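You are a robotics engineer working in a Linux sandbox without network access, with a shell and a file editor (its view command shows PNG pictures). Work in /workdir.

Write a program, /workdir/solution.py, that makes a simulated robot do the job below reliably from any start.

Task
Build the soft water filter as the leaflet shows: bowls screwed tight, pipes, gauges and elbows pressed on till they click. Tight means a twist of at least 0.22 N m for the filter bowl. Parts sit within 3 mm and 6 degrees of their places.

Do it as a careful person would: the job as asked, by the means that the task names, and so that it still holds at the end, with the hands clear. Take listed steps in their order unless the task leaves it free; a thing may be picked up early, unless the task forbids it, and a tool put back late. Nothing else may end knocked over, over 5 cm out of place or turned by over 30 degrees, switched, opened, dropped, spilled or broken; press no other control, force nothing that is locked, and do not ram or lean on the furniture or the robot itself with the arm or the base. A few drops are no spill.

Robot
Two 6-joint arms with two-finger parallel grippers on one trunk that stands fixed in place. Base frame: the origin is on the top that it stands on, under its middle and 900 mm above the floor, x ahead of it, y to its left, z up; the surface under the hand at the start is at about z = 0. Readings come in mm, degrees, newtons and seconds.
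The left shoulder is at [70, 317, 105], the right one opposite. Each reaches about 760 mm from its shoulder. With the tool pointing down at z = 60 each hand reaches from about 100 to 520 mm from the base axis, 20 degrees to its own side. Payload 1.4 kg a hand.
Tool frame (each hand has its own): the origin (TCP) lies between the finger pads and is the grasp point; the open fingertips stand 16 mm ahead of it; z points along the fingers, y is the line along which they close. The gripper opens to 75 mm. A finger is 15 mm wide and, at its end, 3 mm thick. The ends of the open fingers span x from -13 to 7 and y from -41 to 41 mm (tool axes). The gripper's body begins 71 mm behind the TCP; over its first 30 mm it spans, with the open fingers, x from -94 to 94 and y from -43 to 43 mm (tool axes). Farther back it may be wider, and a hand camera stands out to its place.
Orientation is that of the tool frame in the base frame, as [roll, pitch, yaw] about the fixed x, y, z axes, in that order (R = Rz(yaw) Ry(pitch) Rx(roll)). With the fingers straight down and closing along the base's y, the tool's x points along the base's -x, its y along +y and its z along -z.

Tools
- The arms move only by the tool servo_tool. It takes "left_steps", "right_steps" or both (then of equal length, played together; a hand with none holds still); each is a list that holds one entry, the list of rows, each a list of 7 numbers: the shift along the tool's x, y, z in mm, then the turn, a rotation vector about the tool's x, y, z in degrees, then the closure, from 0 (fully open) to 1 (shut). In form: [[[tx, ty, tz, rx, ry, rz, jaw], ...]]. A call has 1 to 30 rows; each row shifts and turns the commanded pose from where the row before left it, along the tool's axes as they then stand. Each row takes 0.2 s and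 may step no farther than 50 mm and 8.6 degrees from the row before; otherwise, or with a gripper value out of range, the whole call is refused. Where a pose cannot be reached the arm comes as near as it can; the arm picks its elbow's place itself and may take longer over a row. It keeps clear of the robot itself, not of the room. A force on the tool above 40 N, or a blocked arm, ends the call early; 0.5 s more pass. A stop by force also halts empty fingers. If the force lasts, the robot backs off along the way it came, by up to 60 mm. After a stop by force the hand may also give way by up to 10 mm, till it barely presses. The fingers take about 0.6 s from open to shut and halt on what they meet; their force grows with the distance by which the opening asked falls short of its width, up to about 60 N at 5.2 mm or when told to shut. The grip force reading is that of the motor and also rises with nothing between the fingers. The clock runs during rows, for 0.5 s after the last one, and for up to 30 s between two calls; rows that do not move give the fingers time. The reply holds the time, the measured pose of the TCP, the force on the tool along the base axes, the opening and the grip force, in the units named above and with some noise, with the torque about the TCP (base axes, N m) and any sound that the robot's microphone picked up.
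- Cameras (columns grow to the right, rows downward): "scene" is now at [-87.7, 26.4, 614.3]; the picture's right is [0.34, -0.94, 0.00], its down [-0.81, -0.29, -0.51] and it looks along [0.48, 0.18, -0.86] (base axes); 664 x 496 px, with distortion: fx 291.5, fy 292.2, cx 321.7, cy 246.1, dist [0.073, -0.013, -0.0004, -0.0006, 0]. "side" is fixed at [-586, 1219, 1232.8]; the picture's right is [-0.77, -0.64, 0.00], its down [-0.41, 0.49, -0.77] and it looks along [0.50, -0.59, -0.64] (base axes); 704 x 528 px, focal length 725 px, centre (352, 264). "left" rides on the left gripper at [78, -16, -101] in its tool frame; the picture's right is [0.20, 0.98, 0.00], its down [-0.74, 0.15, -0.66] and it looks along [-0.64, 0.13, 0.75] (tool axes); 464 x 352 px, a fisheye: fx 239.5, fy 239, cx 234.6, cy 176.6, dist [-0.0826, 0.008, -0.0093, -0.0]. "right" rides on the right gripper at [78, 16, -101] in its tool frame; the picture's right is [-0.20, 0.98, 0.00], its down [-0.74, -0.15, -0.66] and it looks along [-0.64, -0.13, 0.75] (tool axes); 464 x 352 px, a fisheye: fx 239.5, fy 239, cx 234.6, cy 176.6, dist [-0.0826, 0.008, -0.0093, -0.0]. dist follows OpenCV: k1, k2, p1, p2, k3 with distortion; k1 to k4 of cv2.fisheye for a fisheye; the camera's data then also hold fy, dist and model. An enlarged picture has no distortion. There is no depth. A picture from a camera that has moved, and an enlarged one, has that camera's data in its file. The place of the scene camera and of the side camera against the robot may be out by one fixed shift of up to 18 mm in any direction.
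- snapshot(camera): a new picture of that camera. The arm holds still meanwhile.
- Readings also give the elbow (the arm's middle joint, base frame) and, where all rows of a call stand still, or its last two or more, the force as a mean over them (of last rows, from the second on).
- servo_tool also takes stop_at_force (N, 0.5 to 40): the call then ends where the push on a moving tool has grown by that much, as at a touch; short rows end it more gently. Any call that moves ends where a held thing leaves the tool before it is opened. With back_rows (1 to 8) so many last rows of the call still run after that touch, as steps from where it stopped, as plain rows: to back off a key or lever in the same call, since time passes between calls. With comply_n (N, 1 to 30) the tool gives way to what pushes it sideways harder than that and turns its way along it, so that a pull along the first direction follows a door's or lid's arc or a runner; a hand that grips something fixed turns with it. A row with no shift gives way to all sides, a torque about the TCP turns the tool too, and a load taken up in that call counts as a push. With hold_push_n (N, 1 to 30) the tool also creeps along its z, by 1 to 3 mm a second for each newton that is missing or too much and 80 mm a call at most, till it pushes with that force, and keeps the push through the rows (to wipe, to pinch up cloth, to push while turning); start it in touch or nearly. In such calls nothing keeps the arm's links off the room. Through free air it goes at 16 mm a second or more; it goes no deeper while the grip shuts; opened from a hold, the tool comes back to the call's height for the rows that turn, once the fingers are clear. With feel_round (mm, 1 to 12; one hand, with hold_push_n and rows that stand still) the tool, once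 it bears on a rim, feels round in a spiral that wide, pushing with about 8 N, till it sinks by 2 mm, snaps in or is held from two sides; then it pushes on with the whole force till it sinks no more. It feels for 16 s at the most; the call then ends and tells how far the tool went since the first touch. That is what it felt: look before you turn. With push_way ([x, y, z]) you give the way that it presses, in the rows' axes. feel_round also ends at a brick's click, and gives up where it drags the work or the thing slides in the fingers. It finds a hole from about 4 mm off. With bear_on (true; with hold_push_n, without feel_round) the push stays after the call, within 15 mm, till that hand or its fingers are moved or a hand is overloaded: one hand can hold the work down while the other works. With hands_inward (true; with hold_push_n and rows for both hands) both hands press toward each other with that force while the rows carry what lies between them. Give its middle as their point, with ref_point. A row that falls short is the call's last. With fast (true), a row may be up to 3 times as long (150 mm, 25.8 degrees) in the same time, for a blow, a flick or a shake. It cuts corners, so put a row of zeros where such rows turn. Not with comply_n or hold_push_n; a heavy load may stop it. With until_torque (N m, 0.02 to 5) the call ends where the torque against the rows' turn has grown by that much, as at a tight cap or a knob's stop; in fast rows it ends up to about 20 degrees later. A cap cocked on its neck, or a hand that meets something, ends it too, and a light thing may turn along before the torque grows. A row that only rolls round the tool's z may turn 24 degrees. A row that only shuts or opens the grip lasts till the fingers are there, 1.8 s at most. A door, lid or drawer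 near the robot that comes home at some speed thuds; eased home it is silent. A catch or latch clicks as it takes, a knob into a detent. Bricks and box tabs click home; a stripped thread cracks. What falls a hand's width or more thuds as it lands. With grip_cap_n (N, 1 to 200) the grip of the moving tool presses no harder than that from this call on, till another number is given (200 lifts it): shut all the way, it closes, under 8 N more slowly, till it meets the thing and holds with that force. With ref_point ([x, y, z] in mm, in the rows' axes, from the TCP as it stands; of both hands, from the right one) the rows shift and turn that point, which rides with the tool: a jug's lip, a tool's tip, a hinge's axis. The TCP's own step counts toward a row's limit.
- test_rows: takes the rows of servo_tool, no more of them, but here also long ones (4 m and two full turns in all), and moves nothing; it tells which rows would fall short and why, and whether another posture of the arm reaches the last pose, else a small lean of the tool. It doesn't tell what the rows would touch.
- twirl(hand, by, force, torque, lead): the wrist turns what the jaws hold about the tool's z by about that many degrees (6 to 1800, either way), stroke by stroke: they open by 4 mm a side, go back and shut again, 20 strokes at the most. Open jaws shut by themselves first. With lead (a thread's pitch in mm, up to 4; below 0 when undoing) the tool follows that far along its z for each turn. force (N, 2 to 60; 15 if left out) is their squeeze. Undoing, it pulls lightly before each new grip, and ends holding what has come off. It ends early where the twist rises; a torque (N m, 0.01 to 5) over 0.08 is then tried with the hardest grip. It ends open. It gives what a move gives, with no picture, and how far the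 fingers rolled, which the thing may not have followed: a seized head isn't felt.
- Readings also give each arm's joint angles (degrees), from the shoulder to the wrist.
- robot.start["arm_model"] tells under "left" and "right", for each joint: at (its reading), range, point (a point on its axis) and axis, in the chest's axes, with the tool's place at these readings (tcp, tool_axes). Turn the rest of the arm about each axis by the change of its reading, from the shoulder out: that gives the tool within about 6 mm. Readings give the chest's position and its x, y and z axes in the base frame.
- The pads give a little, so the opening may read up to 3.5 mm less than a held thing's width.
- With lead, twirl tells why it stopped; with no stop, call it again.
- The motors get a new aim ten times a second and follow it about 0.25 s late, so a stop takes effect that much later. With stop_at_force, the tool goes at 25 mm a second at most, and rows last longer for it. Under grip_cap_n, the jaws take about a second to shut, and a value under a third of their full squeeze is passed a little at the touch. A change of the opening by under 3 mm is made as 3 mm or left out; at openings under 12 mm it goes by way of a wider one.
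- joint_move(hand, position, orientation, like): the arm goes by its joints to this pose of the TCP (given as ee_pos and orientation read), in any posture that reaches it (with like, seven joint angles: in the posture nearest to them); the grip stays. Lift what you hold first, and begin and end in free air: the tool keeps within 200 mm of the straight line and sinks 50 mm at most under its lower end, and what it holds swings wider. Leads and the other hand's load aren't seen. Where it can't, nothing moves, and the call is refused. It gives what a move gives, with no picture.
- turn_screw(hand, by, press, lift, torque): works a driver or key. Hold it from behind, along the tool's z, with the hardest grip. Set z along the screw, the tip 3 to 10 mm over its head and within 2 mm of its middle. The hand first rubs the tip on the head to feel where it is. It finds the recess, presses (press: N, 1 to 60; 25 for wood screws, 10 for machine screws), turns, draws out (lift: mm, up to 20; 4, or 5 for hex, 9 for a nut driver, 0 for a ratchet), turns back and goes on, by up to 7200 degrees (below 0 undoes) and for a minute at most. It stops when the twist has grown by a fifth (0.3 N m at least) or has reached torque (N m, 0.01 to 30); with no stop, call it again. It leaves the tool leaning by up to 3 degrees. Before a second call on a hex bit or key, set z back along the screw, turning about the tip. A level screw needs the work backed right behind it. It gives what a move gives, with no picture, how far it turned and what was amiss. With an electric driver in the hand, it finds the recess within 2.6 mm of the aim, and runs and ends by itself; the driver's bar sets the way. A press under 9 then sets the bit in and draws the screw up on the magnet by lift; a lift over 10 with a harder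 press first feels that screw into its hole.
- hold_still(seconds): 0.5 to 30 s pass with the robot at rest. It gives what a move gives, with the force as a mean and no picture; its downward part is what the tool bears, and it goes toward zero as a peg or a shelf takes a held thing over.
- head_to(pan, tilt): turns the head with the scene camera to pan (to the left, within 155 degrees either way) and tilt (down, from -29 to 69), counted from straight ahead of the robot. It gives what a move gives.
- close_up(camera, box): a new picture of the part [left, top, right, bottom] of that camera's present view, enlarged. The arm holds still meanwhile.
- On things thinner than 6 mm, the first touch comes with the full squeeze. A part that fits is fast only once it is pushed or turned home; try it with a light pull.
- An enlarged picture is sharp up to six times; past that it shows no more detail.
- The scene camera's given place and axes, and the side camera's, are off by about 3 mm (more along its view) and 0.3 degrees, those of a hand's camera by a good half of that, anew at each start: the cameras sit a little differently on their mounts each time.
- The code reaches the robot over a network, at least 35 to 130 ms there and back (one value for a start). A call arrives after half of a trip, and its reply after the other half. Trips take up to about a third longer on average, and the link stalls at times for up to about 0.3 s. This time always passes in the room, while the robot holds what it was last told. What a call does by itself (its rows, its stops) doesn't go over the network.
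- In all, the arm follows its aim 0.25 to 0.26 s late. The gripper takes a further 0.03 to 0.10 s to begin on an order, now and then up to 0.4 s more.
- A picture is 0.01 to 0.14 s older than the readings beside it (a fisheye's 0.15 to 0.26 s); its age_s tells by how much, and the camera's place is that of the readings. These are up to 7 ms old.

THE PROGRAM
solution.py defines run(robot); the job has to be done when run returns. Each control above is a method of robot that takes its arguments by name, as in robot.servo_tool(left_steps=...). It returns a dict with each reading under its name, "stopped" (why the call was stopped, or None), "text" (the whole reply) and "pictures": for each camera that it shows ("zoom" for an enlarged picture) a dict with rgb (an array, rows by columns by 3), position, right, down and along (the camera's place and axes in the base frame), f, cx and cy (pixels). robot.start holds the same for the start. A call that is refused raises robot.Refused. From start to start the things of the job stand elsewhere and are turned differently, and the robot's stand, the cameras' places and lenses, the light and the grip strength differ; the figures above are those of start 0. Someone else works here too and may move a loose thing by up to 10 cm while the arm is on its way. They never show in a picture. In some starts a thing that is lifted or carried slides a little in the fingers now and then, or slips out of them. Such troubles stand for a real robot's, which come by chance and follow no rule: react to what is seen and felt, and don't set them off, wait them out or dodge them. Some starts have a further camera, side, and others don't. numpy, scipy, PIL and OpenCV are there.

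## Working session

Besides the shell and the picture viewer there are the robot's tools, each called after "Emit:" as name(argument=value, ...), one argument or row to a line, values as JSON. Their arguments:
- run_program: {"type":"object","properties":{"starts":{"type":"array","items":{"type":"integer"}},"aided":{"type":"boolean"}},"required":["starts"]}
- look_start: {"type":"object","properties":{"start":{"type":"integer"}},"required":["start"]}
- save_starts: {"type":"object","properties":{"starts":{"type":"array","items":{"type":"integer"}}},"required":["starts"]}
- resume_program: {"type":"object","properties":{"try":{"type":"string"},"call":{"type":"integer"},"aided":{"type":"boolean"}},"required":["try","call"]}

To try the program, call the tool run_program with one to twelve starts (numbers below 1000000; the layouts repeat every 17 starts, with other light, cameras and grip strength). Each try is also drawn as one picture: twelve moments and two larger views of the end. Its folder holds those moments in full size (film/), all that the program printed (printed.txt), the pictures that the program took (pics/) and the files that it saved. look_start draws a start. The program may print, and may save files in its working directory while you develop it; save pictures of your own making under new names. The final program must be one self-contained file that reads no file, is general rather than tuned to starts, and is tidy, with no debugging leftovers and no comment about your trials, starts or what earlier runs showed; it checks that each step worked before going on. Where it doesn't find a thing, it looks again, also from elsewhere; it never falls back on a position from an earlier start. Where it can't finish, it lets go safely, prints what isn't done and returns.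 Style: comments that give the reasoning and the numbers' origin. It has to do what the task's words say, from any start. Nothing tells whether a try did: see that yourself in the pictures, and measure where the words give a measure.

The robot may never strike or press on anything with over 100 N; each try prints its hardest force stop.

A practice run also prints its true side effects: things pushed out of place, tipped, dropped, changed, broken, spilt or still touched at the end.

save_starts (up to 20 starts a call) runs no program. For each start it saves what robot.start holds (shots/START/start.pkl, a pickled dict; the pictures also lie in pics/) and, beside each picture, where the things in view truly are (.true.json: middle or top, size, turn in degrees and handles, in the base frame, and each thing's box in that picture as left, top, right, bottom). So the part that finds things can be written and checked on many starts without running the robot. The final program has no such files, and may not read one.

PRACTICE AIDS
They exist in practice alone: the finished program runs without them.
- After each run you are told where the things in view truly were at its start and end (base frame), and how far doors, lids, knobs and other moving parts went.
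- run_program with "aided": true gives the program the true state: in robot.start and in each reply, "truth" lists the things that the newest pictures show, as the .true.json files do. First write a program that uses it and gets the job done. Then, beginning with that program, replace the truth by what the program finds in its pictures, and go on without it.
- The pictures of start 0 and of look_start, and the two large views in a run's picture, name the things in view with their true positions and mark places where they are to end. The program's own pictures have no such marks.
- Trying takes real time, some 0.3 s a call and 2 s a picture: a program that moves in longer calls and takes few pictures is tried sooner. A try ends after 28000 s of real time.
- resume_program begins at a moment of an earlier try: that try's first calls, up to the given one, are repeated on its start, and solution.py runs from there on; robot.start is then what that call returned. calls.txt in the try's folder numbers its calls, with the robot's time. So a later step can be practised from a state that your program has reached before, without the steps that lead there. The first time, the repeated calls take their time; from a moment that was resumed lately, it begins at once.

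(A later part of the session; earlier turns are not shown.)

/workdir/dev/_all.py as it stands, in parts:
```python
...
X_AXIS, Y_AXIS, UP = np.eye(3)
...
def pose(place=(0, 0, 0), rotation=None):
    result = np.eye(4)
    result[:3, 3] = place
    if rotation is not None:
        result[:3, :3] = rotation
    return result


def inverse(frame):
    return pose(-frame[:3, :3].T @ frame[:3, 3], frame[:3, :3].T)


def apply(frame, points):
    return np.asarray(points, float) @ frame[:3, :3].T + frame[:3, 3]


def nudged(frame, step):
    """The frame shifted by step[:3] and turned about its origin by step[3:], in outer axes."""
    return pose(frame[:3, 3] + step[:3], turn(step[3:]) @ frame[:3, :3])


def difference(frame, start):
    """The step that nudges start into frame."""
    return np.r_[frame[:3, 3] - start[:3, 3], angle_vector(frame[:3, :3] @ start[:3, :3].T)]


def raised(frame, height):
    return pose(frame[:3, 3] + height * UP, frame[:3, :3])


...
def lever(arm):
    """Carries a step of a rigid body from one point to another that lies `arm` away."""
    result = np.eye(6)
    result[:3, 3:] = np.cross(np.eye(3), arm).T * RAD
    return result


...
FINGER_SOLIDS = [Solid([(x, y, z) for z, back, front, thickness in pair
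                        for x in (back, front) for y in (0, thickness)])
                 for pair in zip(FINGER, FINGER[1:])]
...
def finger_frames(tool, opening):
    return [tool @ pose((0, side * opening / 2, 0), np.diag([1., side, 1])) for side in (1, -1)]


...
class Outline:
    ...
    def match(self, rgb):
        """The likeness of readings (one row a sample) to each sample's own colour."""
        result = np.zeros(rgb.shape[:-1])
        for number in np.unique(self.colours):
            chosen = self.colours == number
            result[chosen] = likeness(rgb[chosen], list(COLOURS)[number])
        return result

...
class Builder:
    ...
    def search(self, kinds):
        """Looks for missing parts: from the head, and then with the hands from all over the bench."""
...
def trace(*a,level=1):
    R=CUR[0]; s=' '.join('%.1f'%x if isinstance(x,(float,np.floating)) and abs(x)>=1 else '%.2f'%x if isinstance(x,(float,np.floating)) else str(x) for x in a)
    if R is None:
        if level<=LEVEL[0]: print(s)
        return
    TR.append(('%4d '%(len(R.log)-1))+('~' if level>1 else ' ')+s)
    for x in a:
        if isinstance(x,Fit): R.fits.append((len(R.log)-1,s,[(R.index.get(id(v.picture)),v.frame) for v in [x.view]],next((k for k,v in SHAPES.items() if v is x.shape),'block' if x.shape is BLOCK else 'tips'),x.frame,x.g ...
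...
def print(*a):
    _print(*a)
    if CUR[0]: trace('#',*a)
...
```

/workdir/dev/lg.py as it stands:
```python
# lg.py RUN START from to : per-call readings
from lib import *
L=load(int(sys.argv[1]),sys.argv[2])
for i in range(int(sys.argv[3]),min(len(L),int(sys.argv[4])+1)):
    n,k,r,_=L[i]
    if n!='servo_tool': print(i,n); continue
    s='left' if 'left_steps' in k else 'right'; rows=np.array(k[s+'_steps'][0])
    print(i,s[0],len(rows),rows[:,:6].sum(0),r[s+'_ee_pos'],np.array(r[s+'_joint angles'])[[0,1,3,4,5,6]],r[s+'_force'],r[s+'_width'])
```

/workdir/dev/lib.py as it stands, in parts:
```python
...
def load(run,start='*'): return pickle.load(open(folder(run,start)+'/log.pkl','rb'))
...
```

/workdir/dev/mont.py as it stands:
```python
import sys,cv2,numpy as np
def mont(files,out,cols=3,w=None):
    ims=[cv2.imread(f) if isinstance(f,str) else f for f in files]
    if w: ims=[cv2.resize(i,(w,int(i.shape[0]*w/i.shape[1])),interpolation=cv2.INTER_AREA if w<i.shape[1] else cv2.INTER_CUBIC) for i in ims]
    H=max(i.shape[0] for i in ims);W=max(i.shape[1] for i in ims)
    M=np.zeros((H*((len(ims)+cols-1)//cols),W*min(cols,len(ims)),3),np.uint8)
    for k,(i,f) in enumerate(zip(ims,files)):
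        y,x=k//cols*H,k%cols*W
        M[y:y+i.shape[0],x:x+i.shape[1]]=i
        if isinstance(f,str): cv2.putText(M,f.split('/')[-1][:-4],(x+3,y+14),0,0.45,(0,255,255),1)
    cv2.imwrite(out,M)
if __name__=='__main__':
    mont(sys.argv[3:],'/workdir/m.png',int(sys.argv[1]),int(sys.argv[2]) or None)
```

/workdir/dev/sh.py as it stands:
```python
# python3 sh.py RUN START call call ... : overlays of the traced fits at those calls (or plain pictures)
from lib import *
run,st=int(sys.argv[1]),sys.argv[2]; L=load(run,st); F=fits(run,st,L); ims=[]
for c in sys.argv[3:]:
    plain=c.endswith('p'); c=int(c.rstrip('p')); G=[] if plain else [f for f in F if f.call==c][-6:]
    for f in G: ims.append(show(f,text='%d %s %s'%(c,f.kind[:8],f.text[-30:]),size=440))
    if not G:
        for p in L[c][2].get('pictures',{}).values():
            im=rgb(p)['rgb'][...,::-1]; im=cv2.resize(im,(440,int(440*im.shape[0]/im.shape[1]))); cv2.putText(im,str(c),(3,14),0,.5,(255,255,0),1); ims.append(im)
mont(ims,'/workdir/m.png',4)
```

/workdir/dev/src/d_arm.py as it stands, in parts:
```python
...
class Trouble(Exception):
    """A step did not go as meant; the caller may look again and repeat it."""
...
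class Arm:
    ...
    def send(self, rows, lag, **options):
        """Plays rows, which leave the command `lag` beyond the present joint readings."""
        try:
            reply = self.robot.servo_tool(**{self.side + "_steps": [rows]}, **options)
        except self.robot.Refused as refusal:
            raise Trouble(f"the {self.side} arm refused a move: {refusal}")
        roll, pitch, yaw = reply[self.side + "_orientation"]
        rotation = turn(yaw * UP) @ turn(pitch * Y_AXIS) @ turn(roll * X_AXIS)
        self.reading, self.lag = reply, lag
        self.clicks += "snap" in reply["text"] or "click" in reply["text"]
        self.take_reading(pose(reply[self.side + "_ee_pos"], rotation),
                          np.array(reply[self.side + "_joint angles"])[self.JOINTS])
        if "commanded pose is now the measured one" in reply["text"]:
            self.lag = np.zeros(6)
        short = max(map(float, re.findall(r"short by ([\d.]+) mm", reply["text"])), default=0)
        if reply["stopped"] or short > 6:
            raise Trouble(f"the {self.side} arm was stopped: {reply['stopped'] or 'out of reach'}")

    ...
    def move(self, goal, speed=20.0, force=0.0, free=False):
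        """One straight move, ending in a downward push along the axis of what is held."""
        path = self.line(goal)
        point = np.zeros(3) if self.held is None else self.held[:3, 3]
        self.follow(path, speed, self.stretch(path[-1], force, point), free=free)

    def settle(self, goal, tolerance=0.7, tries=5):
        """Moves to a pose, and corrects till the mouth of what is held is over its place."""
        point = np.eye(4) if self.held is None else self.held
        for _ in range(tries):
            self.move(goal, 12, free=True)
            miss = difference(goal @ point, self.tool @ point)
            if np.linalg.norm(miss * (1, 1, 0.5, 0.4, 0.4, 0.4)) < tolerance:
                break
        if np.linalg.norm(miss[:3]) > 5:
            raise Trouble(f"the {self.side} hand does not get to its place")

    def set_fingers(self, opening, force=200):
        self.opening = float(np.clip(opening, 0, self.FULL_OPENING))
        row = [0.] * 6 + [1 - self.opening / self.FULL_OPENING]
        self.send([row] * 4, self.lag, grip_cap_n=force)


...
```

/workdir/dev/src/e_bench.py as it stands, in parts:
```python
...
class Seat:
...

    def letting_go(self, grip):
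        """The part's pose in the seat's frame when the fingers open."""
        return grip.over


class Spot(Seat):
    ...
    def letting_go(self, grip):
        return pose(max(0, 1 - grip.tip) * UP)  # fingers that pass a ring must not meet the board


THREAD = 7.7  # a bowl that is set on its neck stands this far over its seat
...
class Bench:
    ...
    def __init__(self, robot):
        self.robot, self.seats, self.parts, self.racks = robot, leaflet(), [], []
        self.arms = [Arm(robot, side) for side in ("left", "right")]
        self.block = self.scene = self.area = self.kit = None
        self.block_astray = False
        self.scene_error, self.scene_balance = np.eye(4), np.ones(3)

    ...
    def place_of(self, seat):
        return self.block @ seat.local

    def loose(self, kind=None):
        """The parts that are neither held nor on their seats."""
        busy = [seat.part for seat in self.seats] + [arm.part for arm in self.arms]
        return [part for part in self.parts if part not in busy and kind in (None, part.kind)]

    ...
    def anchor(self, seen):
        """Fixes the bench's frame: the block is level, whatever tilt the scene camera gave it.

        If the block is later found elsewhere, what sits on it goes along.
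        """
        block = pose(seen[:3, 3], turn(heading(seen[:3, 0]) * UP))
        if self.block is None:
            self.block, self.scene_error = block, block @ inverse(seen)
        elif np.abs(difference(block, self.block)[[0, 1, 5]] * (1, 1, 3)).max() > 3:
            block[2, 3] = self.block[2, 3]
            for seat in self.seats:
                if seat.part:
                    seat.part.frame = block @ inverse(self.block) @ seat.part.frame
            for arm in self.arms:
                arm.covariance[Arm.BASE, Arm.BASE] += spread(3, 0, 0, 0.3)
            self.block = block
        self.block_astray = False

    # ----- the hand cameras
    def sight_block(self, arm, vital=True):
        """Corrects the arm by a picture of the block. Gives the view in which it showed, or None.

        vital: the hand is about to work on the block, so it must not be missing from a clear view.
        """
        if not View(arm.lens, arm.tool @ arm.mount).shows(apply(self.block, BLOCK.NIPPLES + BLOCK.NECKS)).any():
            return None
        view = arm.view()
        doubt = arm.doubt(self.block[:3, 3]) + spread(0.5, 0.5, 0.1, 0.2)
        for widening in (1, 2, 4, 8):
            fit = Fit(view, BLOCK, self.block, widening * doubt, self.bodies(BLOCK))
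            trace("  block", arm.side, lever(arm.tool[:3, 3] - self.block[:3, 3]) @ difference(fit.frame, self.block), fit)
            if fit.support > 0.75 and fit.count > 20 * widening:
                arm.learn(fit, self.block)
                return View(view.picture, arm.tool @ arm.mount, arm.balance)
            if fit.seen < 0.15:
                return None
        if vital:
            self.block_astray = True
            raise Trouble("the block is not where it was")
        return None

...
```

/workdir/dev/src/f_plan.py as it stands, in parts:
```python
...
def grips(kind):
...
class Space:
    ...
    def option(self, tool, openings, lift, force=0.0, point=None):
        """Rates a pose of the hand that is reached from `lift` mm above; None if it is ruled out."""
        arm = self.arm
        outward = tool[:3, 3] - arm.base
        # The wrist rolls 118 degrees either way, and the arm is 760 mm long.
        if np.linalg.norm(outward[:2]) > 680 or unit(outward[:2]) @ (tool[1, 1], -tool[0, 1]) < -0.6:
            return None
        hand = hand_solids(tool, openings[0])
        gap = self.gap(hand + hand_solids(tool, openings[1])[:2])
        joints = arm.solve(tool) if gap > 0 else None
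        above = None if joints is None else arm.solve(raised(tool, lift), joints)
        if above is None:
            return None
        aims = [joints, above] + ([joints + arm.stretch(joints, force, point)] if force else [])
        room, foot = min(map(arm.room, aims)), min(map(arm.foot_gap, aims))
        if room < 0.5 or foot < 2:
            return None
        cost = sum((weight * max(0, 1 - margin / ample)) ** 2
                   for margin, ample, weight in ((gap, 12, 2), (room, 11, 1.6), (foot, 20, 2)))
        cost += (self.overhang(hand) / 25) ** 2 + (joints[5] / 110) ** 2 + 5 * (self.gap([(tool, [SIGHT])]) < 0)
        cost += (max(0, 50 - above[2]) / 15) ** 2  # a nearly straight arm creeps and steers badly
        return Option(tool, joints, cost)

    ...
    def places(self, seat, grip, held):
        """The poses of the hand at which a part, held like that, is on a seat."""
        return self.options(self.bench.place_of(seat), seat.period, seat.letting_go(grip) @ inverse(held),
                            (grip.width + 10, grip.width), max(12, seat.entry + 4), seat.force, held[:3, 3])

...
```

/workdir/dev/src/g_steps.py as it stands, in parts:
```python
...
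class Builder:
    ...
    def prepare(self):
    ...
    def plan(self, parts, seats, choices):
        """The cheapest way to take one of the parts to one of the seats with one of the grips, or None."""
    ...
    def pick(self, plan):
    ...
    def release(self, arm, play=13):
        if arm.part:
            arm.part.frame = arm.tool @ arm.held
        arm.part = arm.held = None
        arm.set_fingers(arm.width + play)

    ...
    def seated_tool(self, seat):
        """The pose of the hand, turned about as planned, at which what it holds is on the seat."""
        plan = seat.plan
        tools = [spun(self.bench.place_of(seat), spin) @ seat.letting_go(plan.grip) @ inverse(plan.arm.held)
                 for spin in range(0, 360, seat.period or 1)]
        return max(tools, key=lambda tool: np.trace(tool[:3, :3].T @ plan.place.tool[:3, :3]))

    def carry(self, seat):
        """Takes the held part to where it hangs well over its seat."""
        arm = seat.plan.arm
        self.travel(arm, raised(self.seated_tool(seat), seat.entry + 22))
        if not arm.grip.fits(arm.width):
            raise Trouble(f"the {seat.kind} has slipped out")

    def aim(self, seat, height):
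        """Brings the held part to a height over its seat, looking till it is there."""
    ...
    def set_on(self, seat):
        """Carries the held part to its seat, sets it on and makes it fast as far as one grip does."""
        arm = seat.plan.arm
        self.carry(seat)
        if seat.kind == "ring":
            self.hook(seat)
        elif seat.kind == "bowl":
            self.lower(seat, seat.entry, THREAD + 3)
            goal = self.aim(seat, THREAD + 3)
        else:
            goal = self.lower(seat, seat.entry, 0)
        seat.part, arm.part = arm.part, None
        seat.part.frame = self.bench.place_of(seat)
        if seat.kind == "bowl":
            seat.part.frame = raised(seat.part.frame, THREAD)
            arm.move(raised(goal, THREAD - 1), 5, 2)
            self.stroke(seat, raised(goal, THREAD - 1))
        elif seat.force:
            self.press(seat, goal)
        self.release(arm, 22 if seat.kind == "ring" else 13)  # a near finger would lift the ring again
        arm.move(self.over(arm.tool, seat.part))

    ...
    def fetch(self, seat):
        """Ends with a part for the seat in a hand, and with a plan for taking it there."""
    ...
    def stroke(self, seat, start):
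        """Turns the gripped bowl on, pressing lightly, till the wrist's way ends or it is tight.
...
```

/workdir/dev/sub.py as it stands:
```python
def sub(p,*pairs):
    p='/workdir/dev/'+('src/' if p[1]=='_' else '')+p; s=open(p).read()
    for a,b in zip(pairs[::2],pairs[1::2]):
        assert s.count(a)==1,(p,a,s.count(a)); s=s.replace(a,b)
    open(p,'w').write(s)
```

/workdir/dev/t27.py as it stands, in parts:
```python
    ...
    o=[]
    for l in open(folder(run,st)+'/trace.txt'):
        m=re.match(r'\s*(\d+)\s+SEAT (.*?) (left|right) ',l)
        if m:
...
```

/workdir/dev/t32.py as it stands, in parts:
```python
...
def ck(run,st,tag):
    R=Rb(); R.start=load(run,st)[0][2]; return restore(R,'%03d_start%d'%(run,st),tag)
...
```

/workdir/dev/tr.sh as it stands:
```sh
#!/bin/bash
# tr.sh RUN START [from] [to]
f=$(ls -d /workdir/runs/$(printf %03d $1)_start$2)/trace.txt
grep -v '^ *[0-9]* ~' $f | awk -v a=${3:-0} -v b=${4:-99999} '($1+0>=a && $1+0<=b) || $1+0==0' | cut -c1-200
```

```bash
cd /workdir/dev; ./tr.sh 27 58 45 139 | cut -c1-130 | grep -v "slid?\| held \|offset\|other"; python3 lg.py 27 58 712 725 | cut -c1-170
```

```text
  47    found bowl [404.  562.2  15.2] 0.71
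  47    checkpoint sediment sealing ring 47
  47  SEAT sediment sealing ring left [ 282.7 -153.3   19.8] pitch 22 yaw -45.0 28.8 cost 0.16 1.6 2.8
  51    inspect ring [-0.  -1.1  4.5 -0.6 -0.1 -0. ] [ 282.7 -154.4   24.3] s0.97 c0.93 v0.89 q0.93 n111
  53    inspect ring [-0.6 -0.6 -0.2 -0.1  0.1 -0. ] [ 282.1 -153.9   19.8] s0.98 c0.89 v0.87 q0.90 n109
  57    gripped 3.5 10.5
  62    block left [ 0.6  0.3 -0.6  0.2  0.1  0.1] s0.95 c0.92 v0.40 q0.72 n187
  66    block left [0.1 0.2 0.2 0.1 0.  0.1] s0.92 c0.89 v0.38 q0.64 n185
  67    hooked [ 0.6 -1.7  1.1] [ 0.6 -0.8]
  69    drawn [0.2 0.1 0.3]
  72    block left [-0.3  0.   0.2  0.   0.   0. ] s0.96 c0.93 v0.37 q0.67 n189
  73    review [-0.1  1.1  0. ] 0.78 -0.00 s0.96 c0.91 v0.38 q0.69 n47
  74    checkpoint carbon sealing ring 74
  74  SEAT carbon sealing ring right [ 281.1 -238.2   19.8] pitch 30 yaw 15.0 58.8 cost 0.52 1.6 2.7
  78    inspect ring [-2.3  1.8 -2.9 -0.6  0.3 -0. ] [ 278.8 -236.4   16.9] s0.98 c1.00 v0.98 q0.98 n123
  80    inspect ring [ 0.   0.5  0.2 -0.5  0.1  0. ] [ 281.  -236.8   19.9] s0.98 c0.95 v0.91 q0.95 n114
  82    gripped 4.3 19.4
  88    block right [-8.7  2.4 -2.6  0.2  0.7  0.2] s0.54 c0.90 v0.64 q0.51 n191
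  88    block right [-10.8  -0.7  -1.1   0.1   0.4  -0.8] s0.92 c0.92 v0.63 q0.87 n318
  95    block right [-2.  -0.9  0.2 -0.1  0.1 -0.2] s0.91 c0.92 v0.67 q0.87 n326
 101    block right [-1.1 -0.5  0.3 -0.1  0.  -0.2] s0.92 c0.92 v0.69 q0.87 n335
 108    block right [-1.2 -0.5 -0.1 -0.1  0.1 -0.2] s0.92 c0.93 v0.69 q0.88 n341
 111    hooked [-1.   0.5  2.8] [-0.8  0.7]
 113    drawn [1.1 0.3 2. ]
 116    block right [-0.3 -1.4 -0.  -0.1  0.1 -0.4] s0.93 c0.92 v0.67 q0.88 n340
 117    askew? [1.4 1.  8.5] 17.2 s0.94 c0.99 v0.55 q0.94 n66 0.55
 117    review [1.4 1.  8.5] 17.2 -2.3 s0.94 c0.99 v0.55 q0.94 n66
 122    block left [-7.1 -3.4 -1.  -0.   1.  -1. ] s0.71 c0.88 v0.62 q0.64 n239
 122    block left [-7.1 -3.9 -0.8  0.1  0.9 -1.2] s0.78 c0.88 v0.62 q0.72 n266
 123    station 0 [ 2.8  0.7 -1.2] [1.5, 0.1, 0.5]
 125    station 1 [ 0.7  0.2 -0.5] [-0.4, -0.4, 0.1]
 126    station 2 [ 0.   1.2 -0.4] [1.8, 0.7, -0.2]
 127    station 3 [-1.   1.5  0.7] [-1.3, 0.3, -0.5]
 128    station 4 [-0.8 -0.8 -1.3] [-0.2, 0.0, 0.0]
 129    station 5 [-0.9  1.1 -1.5] [1.3, -1.6, -0.4]
 130    station 6 [-0.7 -0.7 -0.1] [-0.2, 0.9, 0.3]
 131    station 7 [-0.4  0.5  8.3] [-0.6, 0.6, 8.8]
 132    station 8 [ 0.6 -0.9 -0.1] [0.9, 0.7, -0.8]
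 133    block left [-5.4 -2.2 -0.2 -0.1  0.5 -0.9] s0.80 c0.97 v0.69 q0.78 n269
 134    askew? [-0.7 -1.1  0.2] 1.5 s0.95 c0.90 v0.45 q0.80 n55 0.95
 134    review [-0.7 -1.1  0.1] 1.5 0.01 s0.95 c0.90 v0.45 q0.80 n55
 135    checkpoint resin sealing ring 135
 135  SEAT resin sealing ring right [ 381.1 -240.5   19.8] pitch 38 yaw 15.0 88.8 cost 1.1 1.6 2.9
 139    inspect ring [-18.3  -0.1   3.4   0.1  -1.2   0. ] [ 362.8 -240.6   23.2] s0.99 c0.99 v1.00 q0.98 n127
712 l 3 [ 0.6 -0.5  0.6 -0.   0.1 -0.1] [316.0, 273.8, 135.7] [ 15.1 -30.8 131.6  39.9 109.4  19.5] [1.4, 0.3, -0.2] 52.6
713 close_up
714 snapshot
715 l 4 [10.5  1.4  4.2 -0.2  1.6  0.3] [313.5, 274.5, 131.7] [ 15.3 -31.3 132.8  39.5 109.6  19.7] [0.4, 1.1, 2.6] 52.6
716 l 7 [ 7.1  2.4  1.4 10.7  1.4 10.9] [314.3, 277.6, 130.9] [  8.  -33.8 134.7  36.6  95.2   2.9] [-0.1, 0.2, 3.5] 52.6
717 l 7 [-2.7  1.3  0.1 10.7  0.3 10.2] [317.8, 280.6, 130.5] [  0.  -32.3 133.8  37.   79.7 -13.5] [-1.5, -1.2, 0.9] 52.6
718 l 7 [-2.2  2.5 -0.6 10.4 -0.6 10.5] [320.1, 281.8, 130.8] [ -6.7 -27.9 130.6  41.2  65.4 -31. ] [-1.7, -1.0, 0.6] 52.6
719 l 7 [-2.6  3.7 -1.1 10.2 -0.5 11. ] [322.8, 282.7, 131.4] [-11.3 -20.8 125.   49.6  54.7 -50.4] [0.2, -0.3, 0.4] 52.6
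720 l 7 [-2.   4.3 -1.5 10.2 -0.3 11.4] [324.3, 283.8, 132.2] [-14.  -12.1 117.5  62.2  48.2 -72.3] [-0.1, -0.5, 1.2] 52.6
721 l 7 [-1.4  4.3 -1.5 10.3 -0.2 11.6] [325.9, 283.3, 133.1] [-14.6  -2.3 108.6  76.6  46.4 -93.9] [-0.4, -0.9, -0.4] 52.6
722 l 4 [0.2 0.9 0.2 3.7 0.5 4.1] [325.7, 282.5, 133.3] [ -14.4    0.7  105.8   81.4   46.5 -100.9] [-1.6, -0.9, -0.6] 52.6
723 l 3 [-7.6  3.8 -1.9 -1.7 -1.7  0.8] [326.4, 282.4, 134.6] [ -14.4    0.7  105.5   81.4   46.5 -100.7] [-0.6, 0.2, -1.7] 52.6
724 l 4 [0. 0. 0. 0. 0. 0.] [326.5, 282.5, 134.7] [ -14.4    0.7  105.5   81.4   46.5 -100.7] [0.0, 0.0, -1.1] 65.5
725 l 5 [-28.3   0.6 -28.8  -3.2   1.2   0.3] [330.6, 282.4, 173.8] [-14.   -2.1  99.1  85.1  46.6 -97.4] [0.1, 0.7, -0.3] 65.5
```

```bash
cd /workdir/dev; ./tr.sh 27 44 816 845 | cut -c1-130;  ./tr.sh 27 44 976 1000 | cut -c1-130; python3 sh.py 27 44 826 827 985 986
```

```text
 816    gripped 49.0 57.7
 817    held link pipe [ 0.2 -0.7  0.1  0.  -0.1 -0.2] [ 8.9  0.1 27. ] s0.99 c0.75 v0.78 q0.82 n140
 820    held link pipe [-0.4 -0.2  0.2 -0.1  0.  -0.1] [ 9.2 -0.1 26.7] s0.99 c0.98 v0.78 q0.97 n139
 821    block left [-0.1 -0.4 -0.2  0.  -0.   0.1] s0.98 c0.91 v0.77 q0.92 n355
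 821    offset [ 1.1  0.1 22.2]
 826    held link pipe [ 0.4  0.1 -0.2  0.1  0.4  0. ] [ 9.   0.1 27.1] s0.99 c0.99 v0.78 q0.99 n140
 827    block left [ 0.2 -0.2  0.2  0.  -0.1  0.1] s0.98 c0.91 v0.69 q0.92 n314
 827    offset [-0.1 -0.2 -0.2]
 828    entered 13.6 13.6 [-0.7, 0.7, 6.7]
 830    held link pipe [ 0.2  0.  -0.1  0.   0.1  0. ] [ 8.9  0.1 27.3] s0.96 c0.99 v0.78 q0.96 n135
 831    block left [ 0.4  0.4 -0.1  0.  -0.   0.2] s0.98 c0.92 v0.67 q0.92 n307
 831    offset [-0.7 -0.8 -2.1]
 833    held link pipe [-0.  -0.  -0.  -0.1  0.2 -0.1] [ 8.9  0.1 27.3] s1.00 c0.99 v0.78 q0.99 n141
 834    block left [-0.   0.2  0.2  0.  -0.   0.1] s0.97 c0.92 v0.69 q0.91 n310
 834    offset [ 0.1 -1.  -0. ]
 836    held link pipe [ 0.   0.  -0.   0.1 -0.   0.1] [ 8.9  0.1 27.3] s0.94 c0.99 v0.78 q0.93 n132
 837    block left [-0.3 -0.6 -0.2  0.  -0.  -0.2] s0.98 c0.91 v0.69 q0.92 n312
 837    offset [0.8 0.3 0.5]
 838    entered 13.6 13.0 [-0.5, 0.1, 8.1]
 840    held link pipe [-0.  -0.  -0.  -0.1  0.1 -0.1] [ 8.9  0.1 27.3] s0.97 c0.99 v0.78 q0.97 n137
 841    block left [ 0.  -0.2 -0.1 -0.  -0.   0. ] s0.97 c0.91 v0.68 q0.91 n307
 841    offset [ 0.1 -0.4 -0.7]
 844    entered 13.6 13.4 [-1.3, -0.4, 8.9]
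 976    entered 13.6 13.7 [-0.5, 0.4, 7.9]
 978    held link pipe [-0.  0. -0.  0.  0. -0.] [ 8.9  0.  27.3] s0.94 c0.99 v0.78 q0.93 n133
 979    block left [ 0.3 -0.1  0.2  0.  -0.1  0. ] s0.98 c0.91 v0.68 q0.92 n309
 979    offset [-0.9  0.4 -1.4]
 983    held link pipe [ 0.   0.  -0.   0.1 -0.   0.2] [ 8.9  0.1 27.3] s0.97 c0.99 v0.78 q0.96 n137
 984    block left [-0.4 -0.3 -0.4  0.   0.  -0.1] s0.99 c0.92 v0.69 q0.93 n315
 984    offset [0.7 0.2 0.3]
 987    entered 13.6 6.5 [-0.3, -0.4, 0.7]
 988    lowered 0 [0.4 0.1 1.3] [0.0, 0.9, 2.6]
 989    pressed 8 [-0.6  0.4  0.2] [0.8, -0.3, 11.0] 49.0
 990    pressed 12 [-1.   0.2 -0.2] [0.1, 0.6, 13.8] 49.0
 991    pressed 16 [-2.3  1.2 -1.8] [-0.1, 0.0, 14.3] 49.0
 992     ! servo_tool None ['heard: snap']
 992    pressed 20 [-3.5  1.2 -2.5] [0.8, 0.9, 18.0] 49.0
 996    block left [ 0.3 -0.1  0.1 -0.  -0.1  0. ] s0.98 c0.91 v0.65 q0.92 n296
 997    review [-0.5  0.5  0.2] 1.0 0.17 s0.92 c1.00 v1.00 q0.91 n163
 998    checkpoint second link pipe 998
 998  SEAT second link pipe right [ 399.8 -156.2   14.7] pitch 30 yaw -1.5 -1.3 cost 0.52 0.64 1.7
```

View /workdir/m.png

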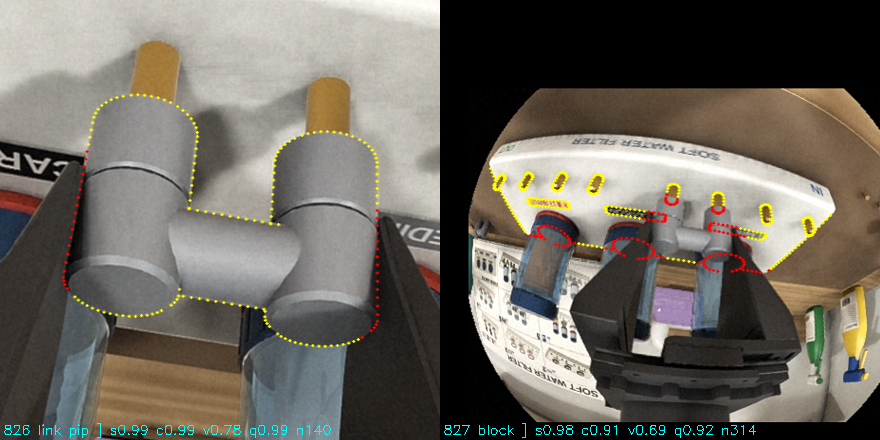

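```bash
cd /workdir/dev; cat > t36.py <<'E'
from lib import *
import re
rows=[]; inn=[]
for d in sorted(glob.glob('/workdir/runs/02[67]_*')):
    run,st=int(d.split('/')[-1][:3]),d.split('start')[1]; L=load(run,st); T=open(d+'/trace.txt').read().split('\n'); seat=''; off=None; began=False
    for l in T:
        if 'SEAT' in l: seat=re.search(r'SEAT (.*?) (left|right)',l); side=seat[2]; seat=seat[1]; began=True; pitch=re.search(r'pitch (\d+)',l)[1]
        if ' offset ' in l: off=np.array(re.search(r'\[(.*)\]',l)[1].split(),float); c0=int(l.split()[0])
        if began and re.match(r' *\d+ +block',l) and float(l.split(' s')[1][:4])>.75:
            v=np.array(re.search(r'\[(.*)\]',l)[1].split(),float); inn.append((np.linalg.norm(v[:2]),abs(v[2]),abs(v[5]),st,l[:90]))
        if ' entered ' in l and ('link' in seat or 'gauge' in seat or 'elbow' in seat):
            c=int(l.split()[0]); e,h=map(float,l.split()[2:4])
            if c==c0+1:
                p0=[L[k][2][side+'_ee_pos'] for k in range(c0,0,-1) if side+'_ee_pos' in L[k][2]][0]; p1=L[c][2][side+'_ee_pos']; dd=np.subtract(p1,p0)
                rows.append((seat,st,pitch,h<e-2.5,off,dd,L[c][2][side+'_force']))
for s in sorted({r[0] for r in rows}):
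    R=[r for r in rows if r[0]==s]; print(s,len(R),'ok',sum(r[3] for r in R),'drift ok mean',np.mean([r[5] for r in R if r[3]],0),'sd',np.std([r[5] for r in R if r[3]],0))
    for r in R:
        if not r[3]: print('     ',*r[1:])
inn.sort(key=lambda r:-r[0]); print(len(inn)); [print(r[3:]) for r in inn[:14]]
inn.sort(key=lambda r:-r[2]); [print(r[3:]) for r in inn[:7]]
E
python3 t36.py; python3 lg.py 27 44 822 838 | cut -c1-150
```

```text
first link pipe 24 ok 11 drift ok mean [-0.5  0.  -8.6] sd [0.5 0.4 1.6]
      35 22 False [ 0.1  0.1 -1.4] [ 1.  -0.8 -1.4] [0.7, 0.3, 6.2]
      35 22 False [0.3 0.1 0. ] [ 0.8 -0.7 -3.3] [-0.7, -1.0, 6.8]
      38 22 False [ 0.2 -0.2  0.5] [ 0.8 -0.1 -4.2] [0.0, -0.2, 7.4]
      38 22 False [-0.4 -0.3 -0.2] [ 1.3 -0.2 -3.4] [-1.1, -0.3, 8.5]
      50 22 False [ 0.4  0.3 -0.8] [-0.1  0.2 -3.6] [-0.4, -0.5, 5.2]
      42 22 False [ 0.2  0.6 -1.2] [ 1.  -0.5 -1.9] [-0.7, -0.1, 7.2]
      44 22 False [-0.1 -0.2 -0.2] [ 1.5 -0.5 -3. ] [-0.7, 0.7, 6.7]
      44 22 False [0.8 0.3 0.5] [ 0.  -0.2 -4. ] [-0.5, 0.1, 8.1]
      44 22 False [ 0.1 -0.6  0. ] [ 0.6 -0.5 -3.5] [-2.2, 1.1, 5.9]
      49 22 False [-0.   0.5 -0.8] [ 0.6 -0.1 -3.4] [0.2, 0.5, 4.2]
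      51 22 False [ 0.1 -0.1 -1.1] [ 0.7 -0.2 -3.2] [-0.3, -0.6, 5.8]
      64 22 False [ 0.7  0.5 -0.9] [-1.  -0.2 -3.2] [-0.4, -1.1, 5.7]
      64 22 False [ 0.1  0.5 -0.2] [ 0.  -0.5 -3.6] [-0.2, -0.4, 5.8]
inlet elbow 17 ok 12 drift ok mean [ 0.1 -0.1 -9.8] sd [0.4 0.5 0.6]
      35 38 False [-0.7  0.4 -0.1] [ 0.6 -0.7 -2.5] [-0.4, -1.4, 7.6]
      35 38 False [ 0.1 -0.2 -0.7] [ 1.8  0.  -4.3] [0.7, -1.3, 7.5]
      37 38 False [ 0.7 -0.  -0.5] [ 1.2 -0.8 -4.2] [0.6, -2.1, 7.8]
      37 38 False [ 0.5 -0.6 -0. ] [ 2.   0.1 -3.5] [1.0, -1.9, 8.2]
      37 38 False [ 0.5 -0.3  0.4] [ 1.7  1.2 -3.5] [0.2, -2.2, 9.1]
inlet gauge 17 ok 11 drift ok mean [-0.2 -0.2 -9.7] sd [0.6 0.4 1.1]
      50 38 False [ 0.1  0.  -1.1] [ 1.   0.3 -2.7] [-2.8, 2.1, 8.9]
      50 38 False [-0.7  0.1 -1.1] [ 2.2  0.8 -2.3] [-1.6, 1.7, 9.1]
      44 30 False [0.  0.2 0.4] [ 1.4  0.6 -2.9] [-0.7, 0.6, 6.7]
      44 30 False [-0.4  0.2 -1.2] [ 2.2 -0.1 -1.7] [-2.3, 1.9, 7.9]
      49 38 False [-0.3  0.2 -0.7] [ 0.7 -0.1 -3.6] [-2.8, 1.2, 8.1]
      49 38 False [ 0.2  0.1 -1.4] [ 1.9  0.3 -1.1] [-1.1, 0.9, 7.8]
outlet elbow 16 ok 11 drift ok mean [-0.1 -0.3 -9.5] sd [0.6 0.7 1.6]
      44 15 False [0.7 0.4 0.1] [ 0.4  0.  -4.3] [-0.5, 0.6, 5.5]
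      49 15 False [ 0.6  0.2 -0.4] [ 0.2  1.1 -3.2] [0.2, 0.8, 5.5]
      49 15 False [-0.3 -0.4 -2.7] [ 1.7  0.2 -0.9] [0.9, 1.6, 2.3]
      64 15 False [ 0.6 -0.4 -0.2] [ 0.3  1.4 -3.2] [0.0, 0.3, 7.2]
      64 15 False [-0.1  0.4 -0.4] [-0.2  0.3 -3.4] [0.2, 0.2, 3.8]
outlet gauge 18 ok 12 drift ok mean [-0.1 -0.5 -9.7] sd [0.5 0.6 0.8]
      37 38 False [ 0.2 -0.6 -0.5] [ 1.5 -2.1 -2.4] [0.4, -2.1, 5.6]
      37 38 False [ 0.5 -0.6  0.2] [ 0.9 -2.1 -2.7] [0.0, -3.3, 5.6]
      42 30 False [ 0.1 -0.5 -0.3] [ 1.8 -1.7 -2.2] [-0.3, -1.9, 7.2]
      42 30 False [-0.2 -0.3 -0.8] [ 2.  -1.8 -1.5] [0.1, -1.9, 8.1]
      44 30 False [ 0.1 -0.5 -0.4] [ 0.9 -2.1 -2. ] [-0.9, -2.0, 8.5]
      48 38 False [-0.5 -1.  -0.7] [ 1.5 -1.1 -2.3] [-0.5, -2.5, 7.4]
second link pipe 18 ok 14 drift ok mean [-0.3  0.7 -9. ] sd [0.8 0.4 1.6]
      38 30 False [ 0.6 -0.3 -1. ] [-0.7  1.3 -2.6] [0.8, 3.3, 1.5]
      42 30 False [-0.2 -0.7 -0.8] [ 0.7  2.2 -1.9] [1.2, 2.4, 2.9]
      49 30 False [0.6 0.1 1. ] [ 0.1  0.4 -4. ] [0.1, 2.5, 3.5]
      64 30 False [ 0.4  0.4 -1.2] [ 0.4  1.3 -2.2] [-0.2, 2.2, 4.3]
1527
('58', '  88    block right [-10.8  -0.7  -1.1   0.1   0.4  -0.8] s0.92 c0.92 v0.63 q0.87 n318')
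('58', ' 122    block left [-7.1 -3.9 -0.8  0.1  0.9 -1.2] s0.78 c0.88 v0.62 q0.72 n266')
('58', ' 154    block right [-6.7  0.3 -0.4  0.2  0.5  0.1] s0.79 c0.94 v0.90 q0.75 n324')
('58', ' 133    block left [-5.4 -2.2 -0.2 -0.1  0.5 -0.9] s0.80 c0.97 v0.69 q0.78 n269')
('58', ' 187    block left [-5.  -2.7 -0.3 -0.1  0.4 -0.8] s0.81 c0.83 v0.36 q0.51 n158')
('47', '  80    block right [-5.2  0.1 -4.1 -0.7  0.5 -0. ] s1.00 c0.97 v0.04 q0.07 n14')
('58', ' 217    block left [-5.  -0.9 -0.6  0.1  0.5 -0.6] s0.90 c0.96 v0.41 q0.71 n181')
('34', '  86    block right [-4.9  0.2 -3.7 -0.6  0.4 -0. ] s0.77 c0.86 v0.33 q0.46 n92')
('58', ' 200    block left [-4.2 -2.5 -0.1 -0.2  0.1 -0.8] s0.95 c0.97 v0.42 q0.79 n193')
('51', '  87    block right [-4.8 -0.3 -3.6 -0.7  0.3 -0. ] s0.80 c0.86 v0.36 q0.52 n105')
('58', ' 251    block left [-4.  -1.5 -0.6 -0.   0.5 -0.5] s0.94 c0.93 v0.68 q0.90 n317')
('58', ' 281    block left [-3.7 -1.6 -0.6 -0.1  0.5 -0.5] s0.95 c0.95 v0.38 q0.69 n176')
('45', '  87    block right [-3.6  0.7 -2.9 -0.1  0.4  0. ] s0.82 c0.83 v0.46 q0.66 n138')
('58', '1132    block right [-3.2  1.6  0.1  0.3  0.3 -0.4] s0.98 c0.95 v0.24 q0.45 n108')
('58', ' 122    block left [-7.1 -3.9 -0.8  0.1  0.9 -1.2] s0.78 c0.88 v0.62 q0.72 n266')
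('58', ' 133    block left [-5.4 -2.2 -0.2 -0.1  0.5 -0.9] s0.80 c0.97 v0.69 q0.78 n269')
('58', '  88    block right [-10.8  -0.7  -1.1   0.1   0.4  -0.8] s0.92 c0.92 v0.63 q0.87 n318')
('58', ' 187    block left [-5.  -2.7 -0.3 -0.1  0.4 -0.8] s0.81 c0.83 v0.36 q0.51 n158')
('58', ' 200    block left [-4.2 -2.5 -0.1 -0.2  0.1 -0.8] s0.95 c0.97 v0.42 q0.79 n193')
('58', ' 217    block left [-5.  -0.9 -0.6  0.1  0.5 -0.6] s0.90 c0.96 v0.41 q0.71 n181')
('58', ' 310    block left [-2.6 -1.4 -0.5 -0.1  0.2 -0.6] s1.00 c0.94 v0.07 q0.13 n33')
822 l 5 [ 9.8  0.5 20.7 -0.5  0.7  0.1] [262.3, 231.5, 83.8] [ 19.4 -25.  133.8  48.7  95.7  18.6] [0.1, 0.8, 1.4] 49.0
823 l 3 [-3.8 -1.1 -4.9  0.1 -0.6 -0. ] [260.4, 231.0, 83.2] [ 19.7 -24.7 133.6  49.3  95.8  18.9] [-0.4, 0.8, -1.2] 49.0
824 l 3 [-3.2  0.1 -2.1  0.3 -1.1  0. ] [261.0, 231.1, 83.8] [ 19.8 -24.7 133.5  49.2  96.   18.9] [-0.1, 0.8, -0.5] 49.0
825 l 3 [ 0.  -0.9 -0.9  0.5  0.1 -0. ] [261.5, 230.5, 86.2] [ 19.8 -25.2 133.4  49.2  96.   18.9] [-0.2, 0.6, -0.5] 49.0
826 close_up
827 snapshot
828 l 5 [ 8.3  1.2 12.1 -0.5 -0.1 -0.2] [263.0, 230.0, 83.2] [ 20.1 -26.  134.7  47.5  96.3  19. ] [-0.7, 0.7, 6.7] 49.0
829 l 4 [ -5.8  -0.9 -10.    0.2   0.7   0. ] [260.9, 230.5, 84.1] [ 19.9 -25.4 134.   48.8  95.9  19. ] [-1.2, 0.0, -1.0] 49.0
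830 close_up
831 snapshot
832 l 3 [-2.4  1.9 -3.  -0.3 -1.3 -0.3] [261.6, 230.7, 86.4] [ 19.9 -25.8 133.8  48.8  96.2  19.1] [0.8, -0.1, -1.2] 49.0
833 close_up
834 snapshot
835 l 3 [ 4.2  0.3  2.3 -0.4  0.5  0.1] [261.8, 230.9, 86.7] [ 20.3 -25.9 133.8  48.8  96.9  19.7] [-0.5, 0.0, -0.5] 49.0
836 close_up
837 snapshot
838 l 6 [ 5.9 -0.8 12.7  0.5  0.7  0.5] [261.8, 230.7, 82.7] [ 20.3 -25.9 134.8  47.7  96.6  19.4] [-0.5, 0.1, 8.1] 49.0
```

```bash
cd /workdir/dev; cat > /tmp/ed.py <<'E'
from sub import sub
sub('e_bench.py',
'''    def letting_go(self, grip):
        """The part's pose in the seat's frame when the fingers open."""
        return grip.over
''','''    def letting_go(self, grip, held):
        """The tool's pose in the seat's frame when the fingers open."""
        return grip.over @ inverse(held)
''',
'''    def letting_go(self, grip):
        return pose(max(0, 1 - grip.tip) * UP)  # fingers that pass a ring must not meet the board
''','''    def letting_go(self, grip, held):
        tool = inverse(held)
        lowest = min(apply(frame, FINGER_SOLIDS[0].points)[:, 2].min() for frame in finger_frames(tool, grip.width + 10))
        return raised(tool, max(0, 1.5 - lowest))  # fingers that pass a ring must not meet the board
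''',
'''        self.block_astray = False
        self.scene_error''','''        self.block_astray = self.block_checked = False
        self.scene_error''',
'''            self.block = block
        self.block_astray = False
''','''            self.block = block
        self.block_astray, self.block_checked = False, self.block_astray
''',
'''            if fit.support > 0.75 and fit.count > 20 * widening:
''','''            if fit.support > 0.75 and fit.count > 20 * widening:
                # A calibrated arm errs by up to 3 mm and 0.4 degrees; for more, the head has to look.
                off = lever((arm.tool - self.block)[:3, 3]) @ difference(fit.frame, self.block)
                if vital and not self.block_checked and max(np.linalg.norm(off[:2]) / 4.5, abs(off[5]) / 0.8) > 1:
                    break
                self.block_checked &= not vital
''')
sub('f_plan.py','seat.letting_go(grip) @ inverse(held),','seat.letting_go(grip, held),',
'(max(0, 50 - above[2]) / 15) ** 2','(max(0, 60 - above[2]) / 11) ** 2')
sub('g_steps.py','seat.letting_go(plan.grip) @ inverse(plan.arm.held)','seat.letting_go(plan.grip, plan.arm.held)',
'''            self.stroke(seat, raised(goal, THREAD - 1))
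''','')
sub('d_arm.py','def settle(self, goal, tolerance=0.7, tries=5):','def settle(self, goal, tolerance=0.7, tries=5):')
sub('d_arm.py','''        for _ in range(tries):
            self.move(goal, 12, free=True)
            miss = difference(goal @ point, self.tool @ point)
            if np.linalg.norm(miss * (1, 1, 0.5, 0.4, 0.4, 0.4)) < tolerance:
                break
        if np.linalg.norm(miss[:3]) > 5:
            raise Trouble(f"the {self.side} hand does not get to its place")
''','''        for number in range(1, tries + 4):
            self.move(goal, 12, free=True)
            miss = difference(goal @ point, self.tool @ point)
            if np.linalg.norm(miss * (1, 1, 0.5, 0.4, 0.4, 0.4)) < tolerance:
                return
            if number >= tries and np.linalg.norm(miss[:3]) < 4:
                return
        raise Trouble(f"the {self.side} hand does not get to its place")
''')
E
PYTHONPATH=. python3 /tmp/ed.py; cat > t37.py <<'E'
from lib import *
from t32 import ck
for st in (45,64,51):
    B=ck(27,st,'sediment sealing ring'); b=B.bench
    for seat in b.seats[:3]:
        p=B.plan(b.loose('ring'),[seat],grips('ring'))
        print(st,seat.name,p.arm.side,p.part.frame[:3,3],'pitch',p.grip.pitch,'cost %.1f %.1f %.1f'%(p.grip.cost,p.pick.cost,p.place.cost),p.pick.joints,p.place.joints)
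        seat.part=p.part; p.part.frame=b.place_of(seat)
E
python3 t37.py
cat > e10.py <<'E'
def main(R):
    B=Builder(R); B.prepare(); b=B.bench; np.set_printoptions(precision=1)
    for seat in (b.seats[9],b.seats[11]):
        B.fetch(seat); B.carry(seat); arm=seat.plan.arm
        for off in ((2.2,0),(-2.2,0),(0,2.2),(0,-2.2),(2.5,2.5)):
            goal=B.aim(seat,seat.entry+3)
            aside=nudged(goal,np.r_[off,0,0,0,0]); arm.settle(raised(aside,seat.entry+1.5))
            f=lambda: (arm.tool@arm.held-goal@arm.held)[:3,3]
            p0=f(); t0=arm.reading['clock']
            arm.send([[0.]*6+[1.]]*2,np.zeros(6),hold_push_n=8,feel_round=4,push_way=(-UP@arm.tool[:3,:3]).tolist())
            trace('FEEL',p0,f(),arm.reading[arm.side+'_force'],arm.reading['clock']-t0,difference(arm.tool,goal)[3:])
            if arm.clicks: break
            arm.move(raised(arm.tool,seat.entry+5-f()[2]),5); trace('   up',f(),arm.reading[arm.side+'_force'])
        if not arm.clicks: B.set_on(seat)
        else: seat.part=arm.part; B.release(arm); arm.move(raised(arm.tool,40))
        arm.clicks=0
E
./b.sh e10.py
```

```text
45 sediment sealing ring left [ 348.4 -153.1   23.2] pitch 30 cost 0.5 1.6 2.6 [58.3 41.  72.6 34.4 95.9  6.9] [ 14.4  -4.4 122.1  43.3 117.3  32.9]
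45 carbon sealing ring right [ 348.7 -238.5   23.2] pitch 38 cost 1.1 1.6 2.7 [  4.  -18.3 147.2  11.6  83.6  -7.9] [58.6 40.8 66.9 31.1 98.  -7.2]
45 resin sealing ring right [ 449.1 -238.1   23.2] pitch 38 cost 1.1 1.6 2.9 [ 12.8   3.5 128.6   7.7  89.   -0.9] [ 46.   32.   79.1  43.3  58.  -32.6]
64 sediment sealing ring left [ 288.9 -159.6   21.3] pitch 22 cost 0.2 1.6 2.9 [60.9 43.7 66.2 47.7 95.9 13.1] [ 11.8  -8.  124.3  52.9 112.5  36.7]
64 carbon sealing ring right [ 290.2 -244.7   21.3] pitch 30 cost 0.5 1.7 3.0 [  6.2 -21.  145.5  24.7  84.6  -9.1] [62.5 44.5 56.8 46.7 99.2 -5.3]
64 resin sealing ring right [ 390.4 -243.2   21.3] pitch 38 cost 1.1 1.6 2.9 [ 14.7  -4.1 136.4   8.5  88.8  -1.6] [ 49.7  25.4  89.   38.5  57.6 -31.4]
51 sediment sealing ring left [ 318.7 -145.4   21.3] pitch 22 cost 0.2 1.6 2.9 [59.3 44.6 64.6 51.8 99.6 27.4] [  9.4  -4.3 121.2  52.8 111.3  36.2]
51 carbon sealing ring right [ 320.6 -230.3   21.3] pitch 38 cost 1.1 1.7 2.7 [  1.4 -20.1 147.9  15.7  70.4 -25.5] [61.4 38.3 70.7 30.2 96.3 -9. ]
51 resin sealing ring right [ 420.9 -228.3   21.3] pitch 38 cost 1.1 1.6 2.9 [ 14.9  -0.6 133.    7.5  87.6  -2.3] [ 48.8  28.4  84.5  40.1  55.7 -33.7]
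```

Emit:
run_program(
  starts=[44],
)

```text
start 44: the program ran to its end; ended at 154 s after 87 calls; force stops 0; side effects: cf link0 is still touched; picture: runs/028_start44/film.png
truly, at the start (base frame, mm): filter block middle [308.0, 189.0, 35.0], turned -91.0 degrees; sealing ring middle [305.0, -146.0, 19.0], turned -91.0 degrees; sediment cartridge middle [330.0, 488.0, 47.0], turned -91.0 degrees; sealing ring middle [303.0, -231.0, 19.0], turned -91.0 degrees; carbon cartridge middle [333.0, 573.0, 47.0], turned -91.0 degrees; sealing ring middle [403.0, -234.0, 19.0], turned -91.0 degrees; resin cartridge middle [328.0, 403.0, 47.0], turned -91.0 degrees; filter bowl middle [423.0, 401.0, 55.0], turned -91.0 degrees; filter bowl middle [425.0, 486.0, 55.0], turned -91.0 degrees; filter bowl middle [427.0, 571.0, 55.0], turned -91.0 degrees; inlet elbow middle [232.0, 568.0, 26.0], turned -91.0 degrees; outlet elbow middle [213.0, -227.0, 26.0], turned -91.0 degrees; pressure gauge middle [231.0, 491.0, 27.0], turned -91.0 degrees; link pipe middle [229.0, 413.0, 25.0], turned -91.0 degrees; pressure gauge middle [215.0, -149.0, 27.0], turned -91.0 degrees; link pipe middle [405.0, -144.0, 25.0], turned -91.0 degrees
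truly, at the end (base frame, mm): filter block middle [308.0, 189.0, 35.0], turned -91.0 degrees; sealing ring middle [305.0, -146.0, 19.0], turned -91.0 degrees; sediment cartridge middle [331.0, 488.0, 47.0], turned -91.0 degrees; sealing ring middle [303.0, -231.0, 19.0], turned -91.0 degrees; carbon cartridge middle [333.0, 573.0, 47.0], turned -91.0 degrees; sealing ring middle [403.0, -234.0, 19.0], turned -91.0 degrees; resin cartridge middle [328.0, 403.0, 47.0], turned -91.0 degrees; filter bowl middle [423.0, 401.0, 55.0], turned -91.0 degrees; filter bowl middle [425.0, 486.0, 55.0], turned -91.0 degrees; filter bowl middle [428.0, 571.0, 55.0], turned -91.0 degrees; inlet elbow middle [232.0, 568.0, 26.0], turned -91.0 degrees; outlet elbow middle [213.0, -227.0, 26.0], turned -91.0 degrees; pressure gauge middle [231.0, 491.0, 27.0], turned -91.0 degrees; link pipe middle [263.0, 233.0, 57.0], turned -91.0 degrees; pressure gauge middle [215.0, -149.0, 27.0], turned -91.0 degrees; link pipe middle [406.0, -144.0, 25.0], turned -91.0 degrees
Traceback (most recent call last):
  File "solution.py", line 2141, in run
    try: (globals().get('main') or _run)(R)
         ~~~~~~~~~~~~~~~~~~~~~~~~~~~~~~~^^^
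  File "solution.py", line 2167, in main
    arm.send([[0.]*6+[1.]]*2,np.zeros(6),hold_push_n=8,feel_round=4,push_way=(-UP@arm.tool[:3,:3]).tolist())
    ~~~~~~~~^^^^^^^^^^^^^^^^^^^^^^^^^^^^^^^^^^^^^^^^^^^^^^^^^^^^^^^^^^^^^^^^^^^^^^^^^^^^^^^^^^^^^^^^^^^^^^^^
  File "solution.py", line 919, in send
    raise Trouble(f"the {self.side} arm was stopped: {reply['stopped'] or 'out of reach'}")
<run_path>.Trouble: the left arm was stopped: stopped in row 2 (left hand): it sank and bears again, or is held from two sides; the commanded pose is now the measured one
cpu 26
```

```bash
cd /workdir/dev; cat > /tmp/ed.py <<'E'
from sub import sub
sub('d_arm.py','''        if reply["stopped"] or short > 6:
''','''        if reply["stopped"] and "feel_round" not in options or short > 6:
''',
'''    def set_fingers(self''','''    def feel(self):
        """Lets the robot feel round for the hole under what is held, pushing too lightly to make it click."""
        down = -UP @ self.tool[:3, :3]
        self.send([[0.] * 6 + [1.]] * 2, np.zeros(6), hold_push_n=8, feel_round=4, push_way=down.tolist())

    def set_fingers(self''')
sub('e10.py',"arm.send([[0.]*6+[1.]]*2,np.zeros(6),hold_push_n=8,feel_round=4,push_way=(-UP@arm.tool[:3,:3]).tolist())","arm.feel()",
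"for seat in (b.seats[9],b.seats[11]):","for seat in (b.seats[9],b.seats[11],b.seats[14]):")
E
PYTHONPATH=. python3 /tmp/ed.py; ./b.sh e10.py
```

```text
(no output)
```

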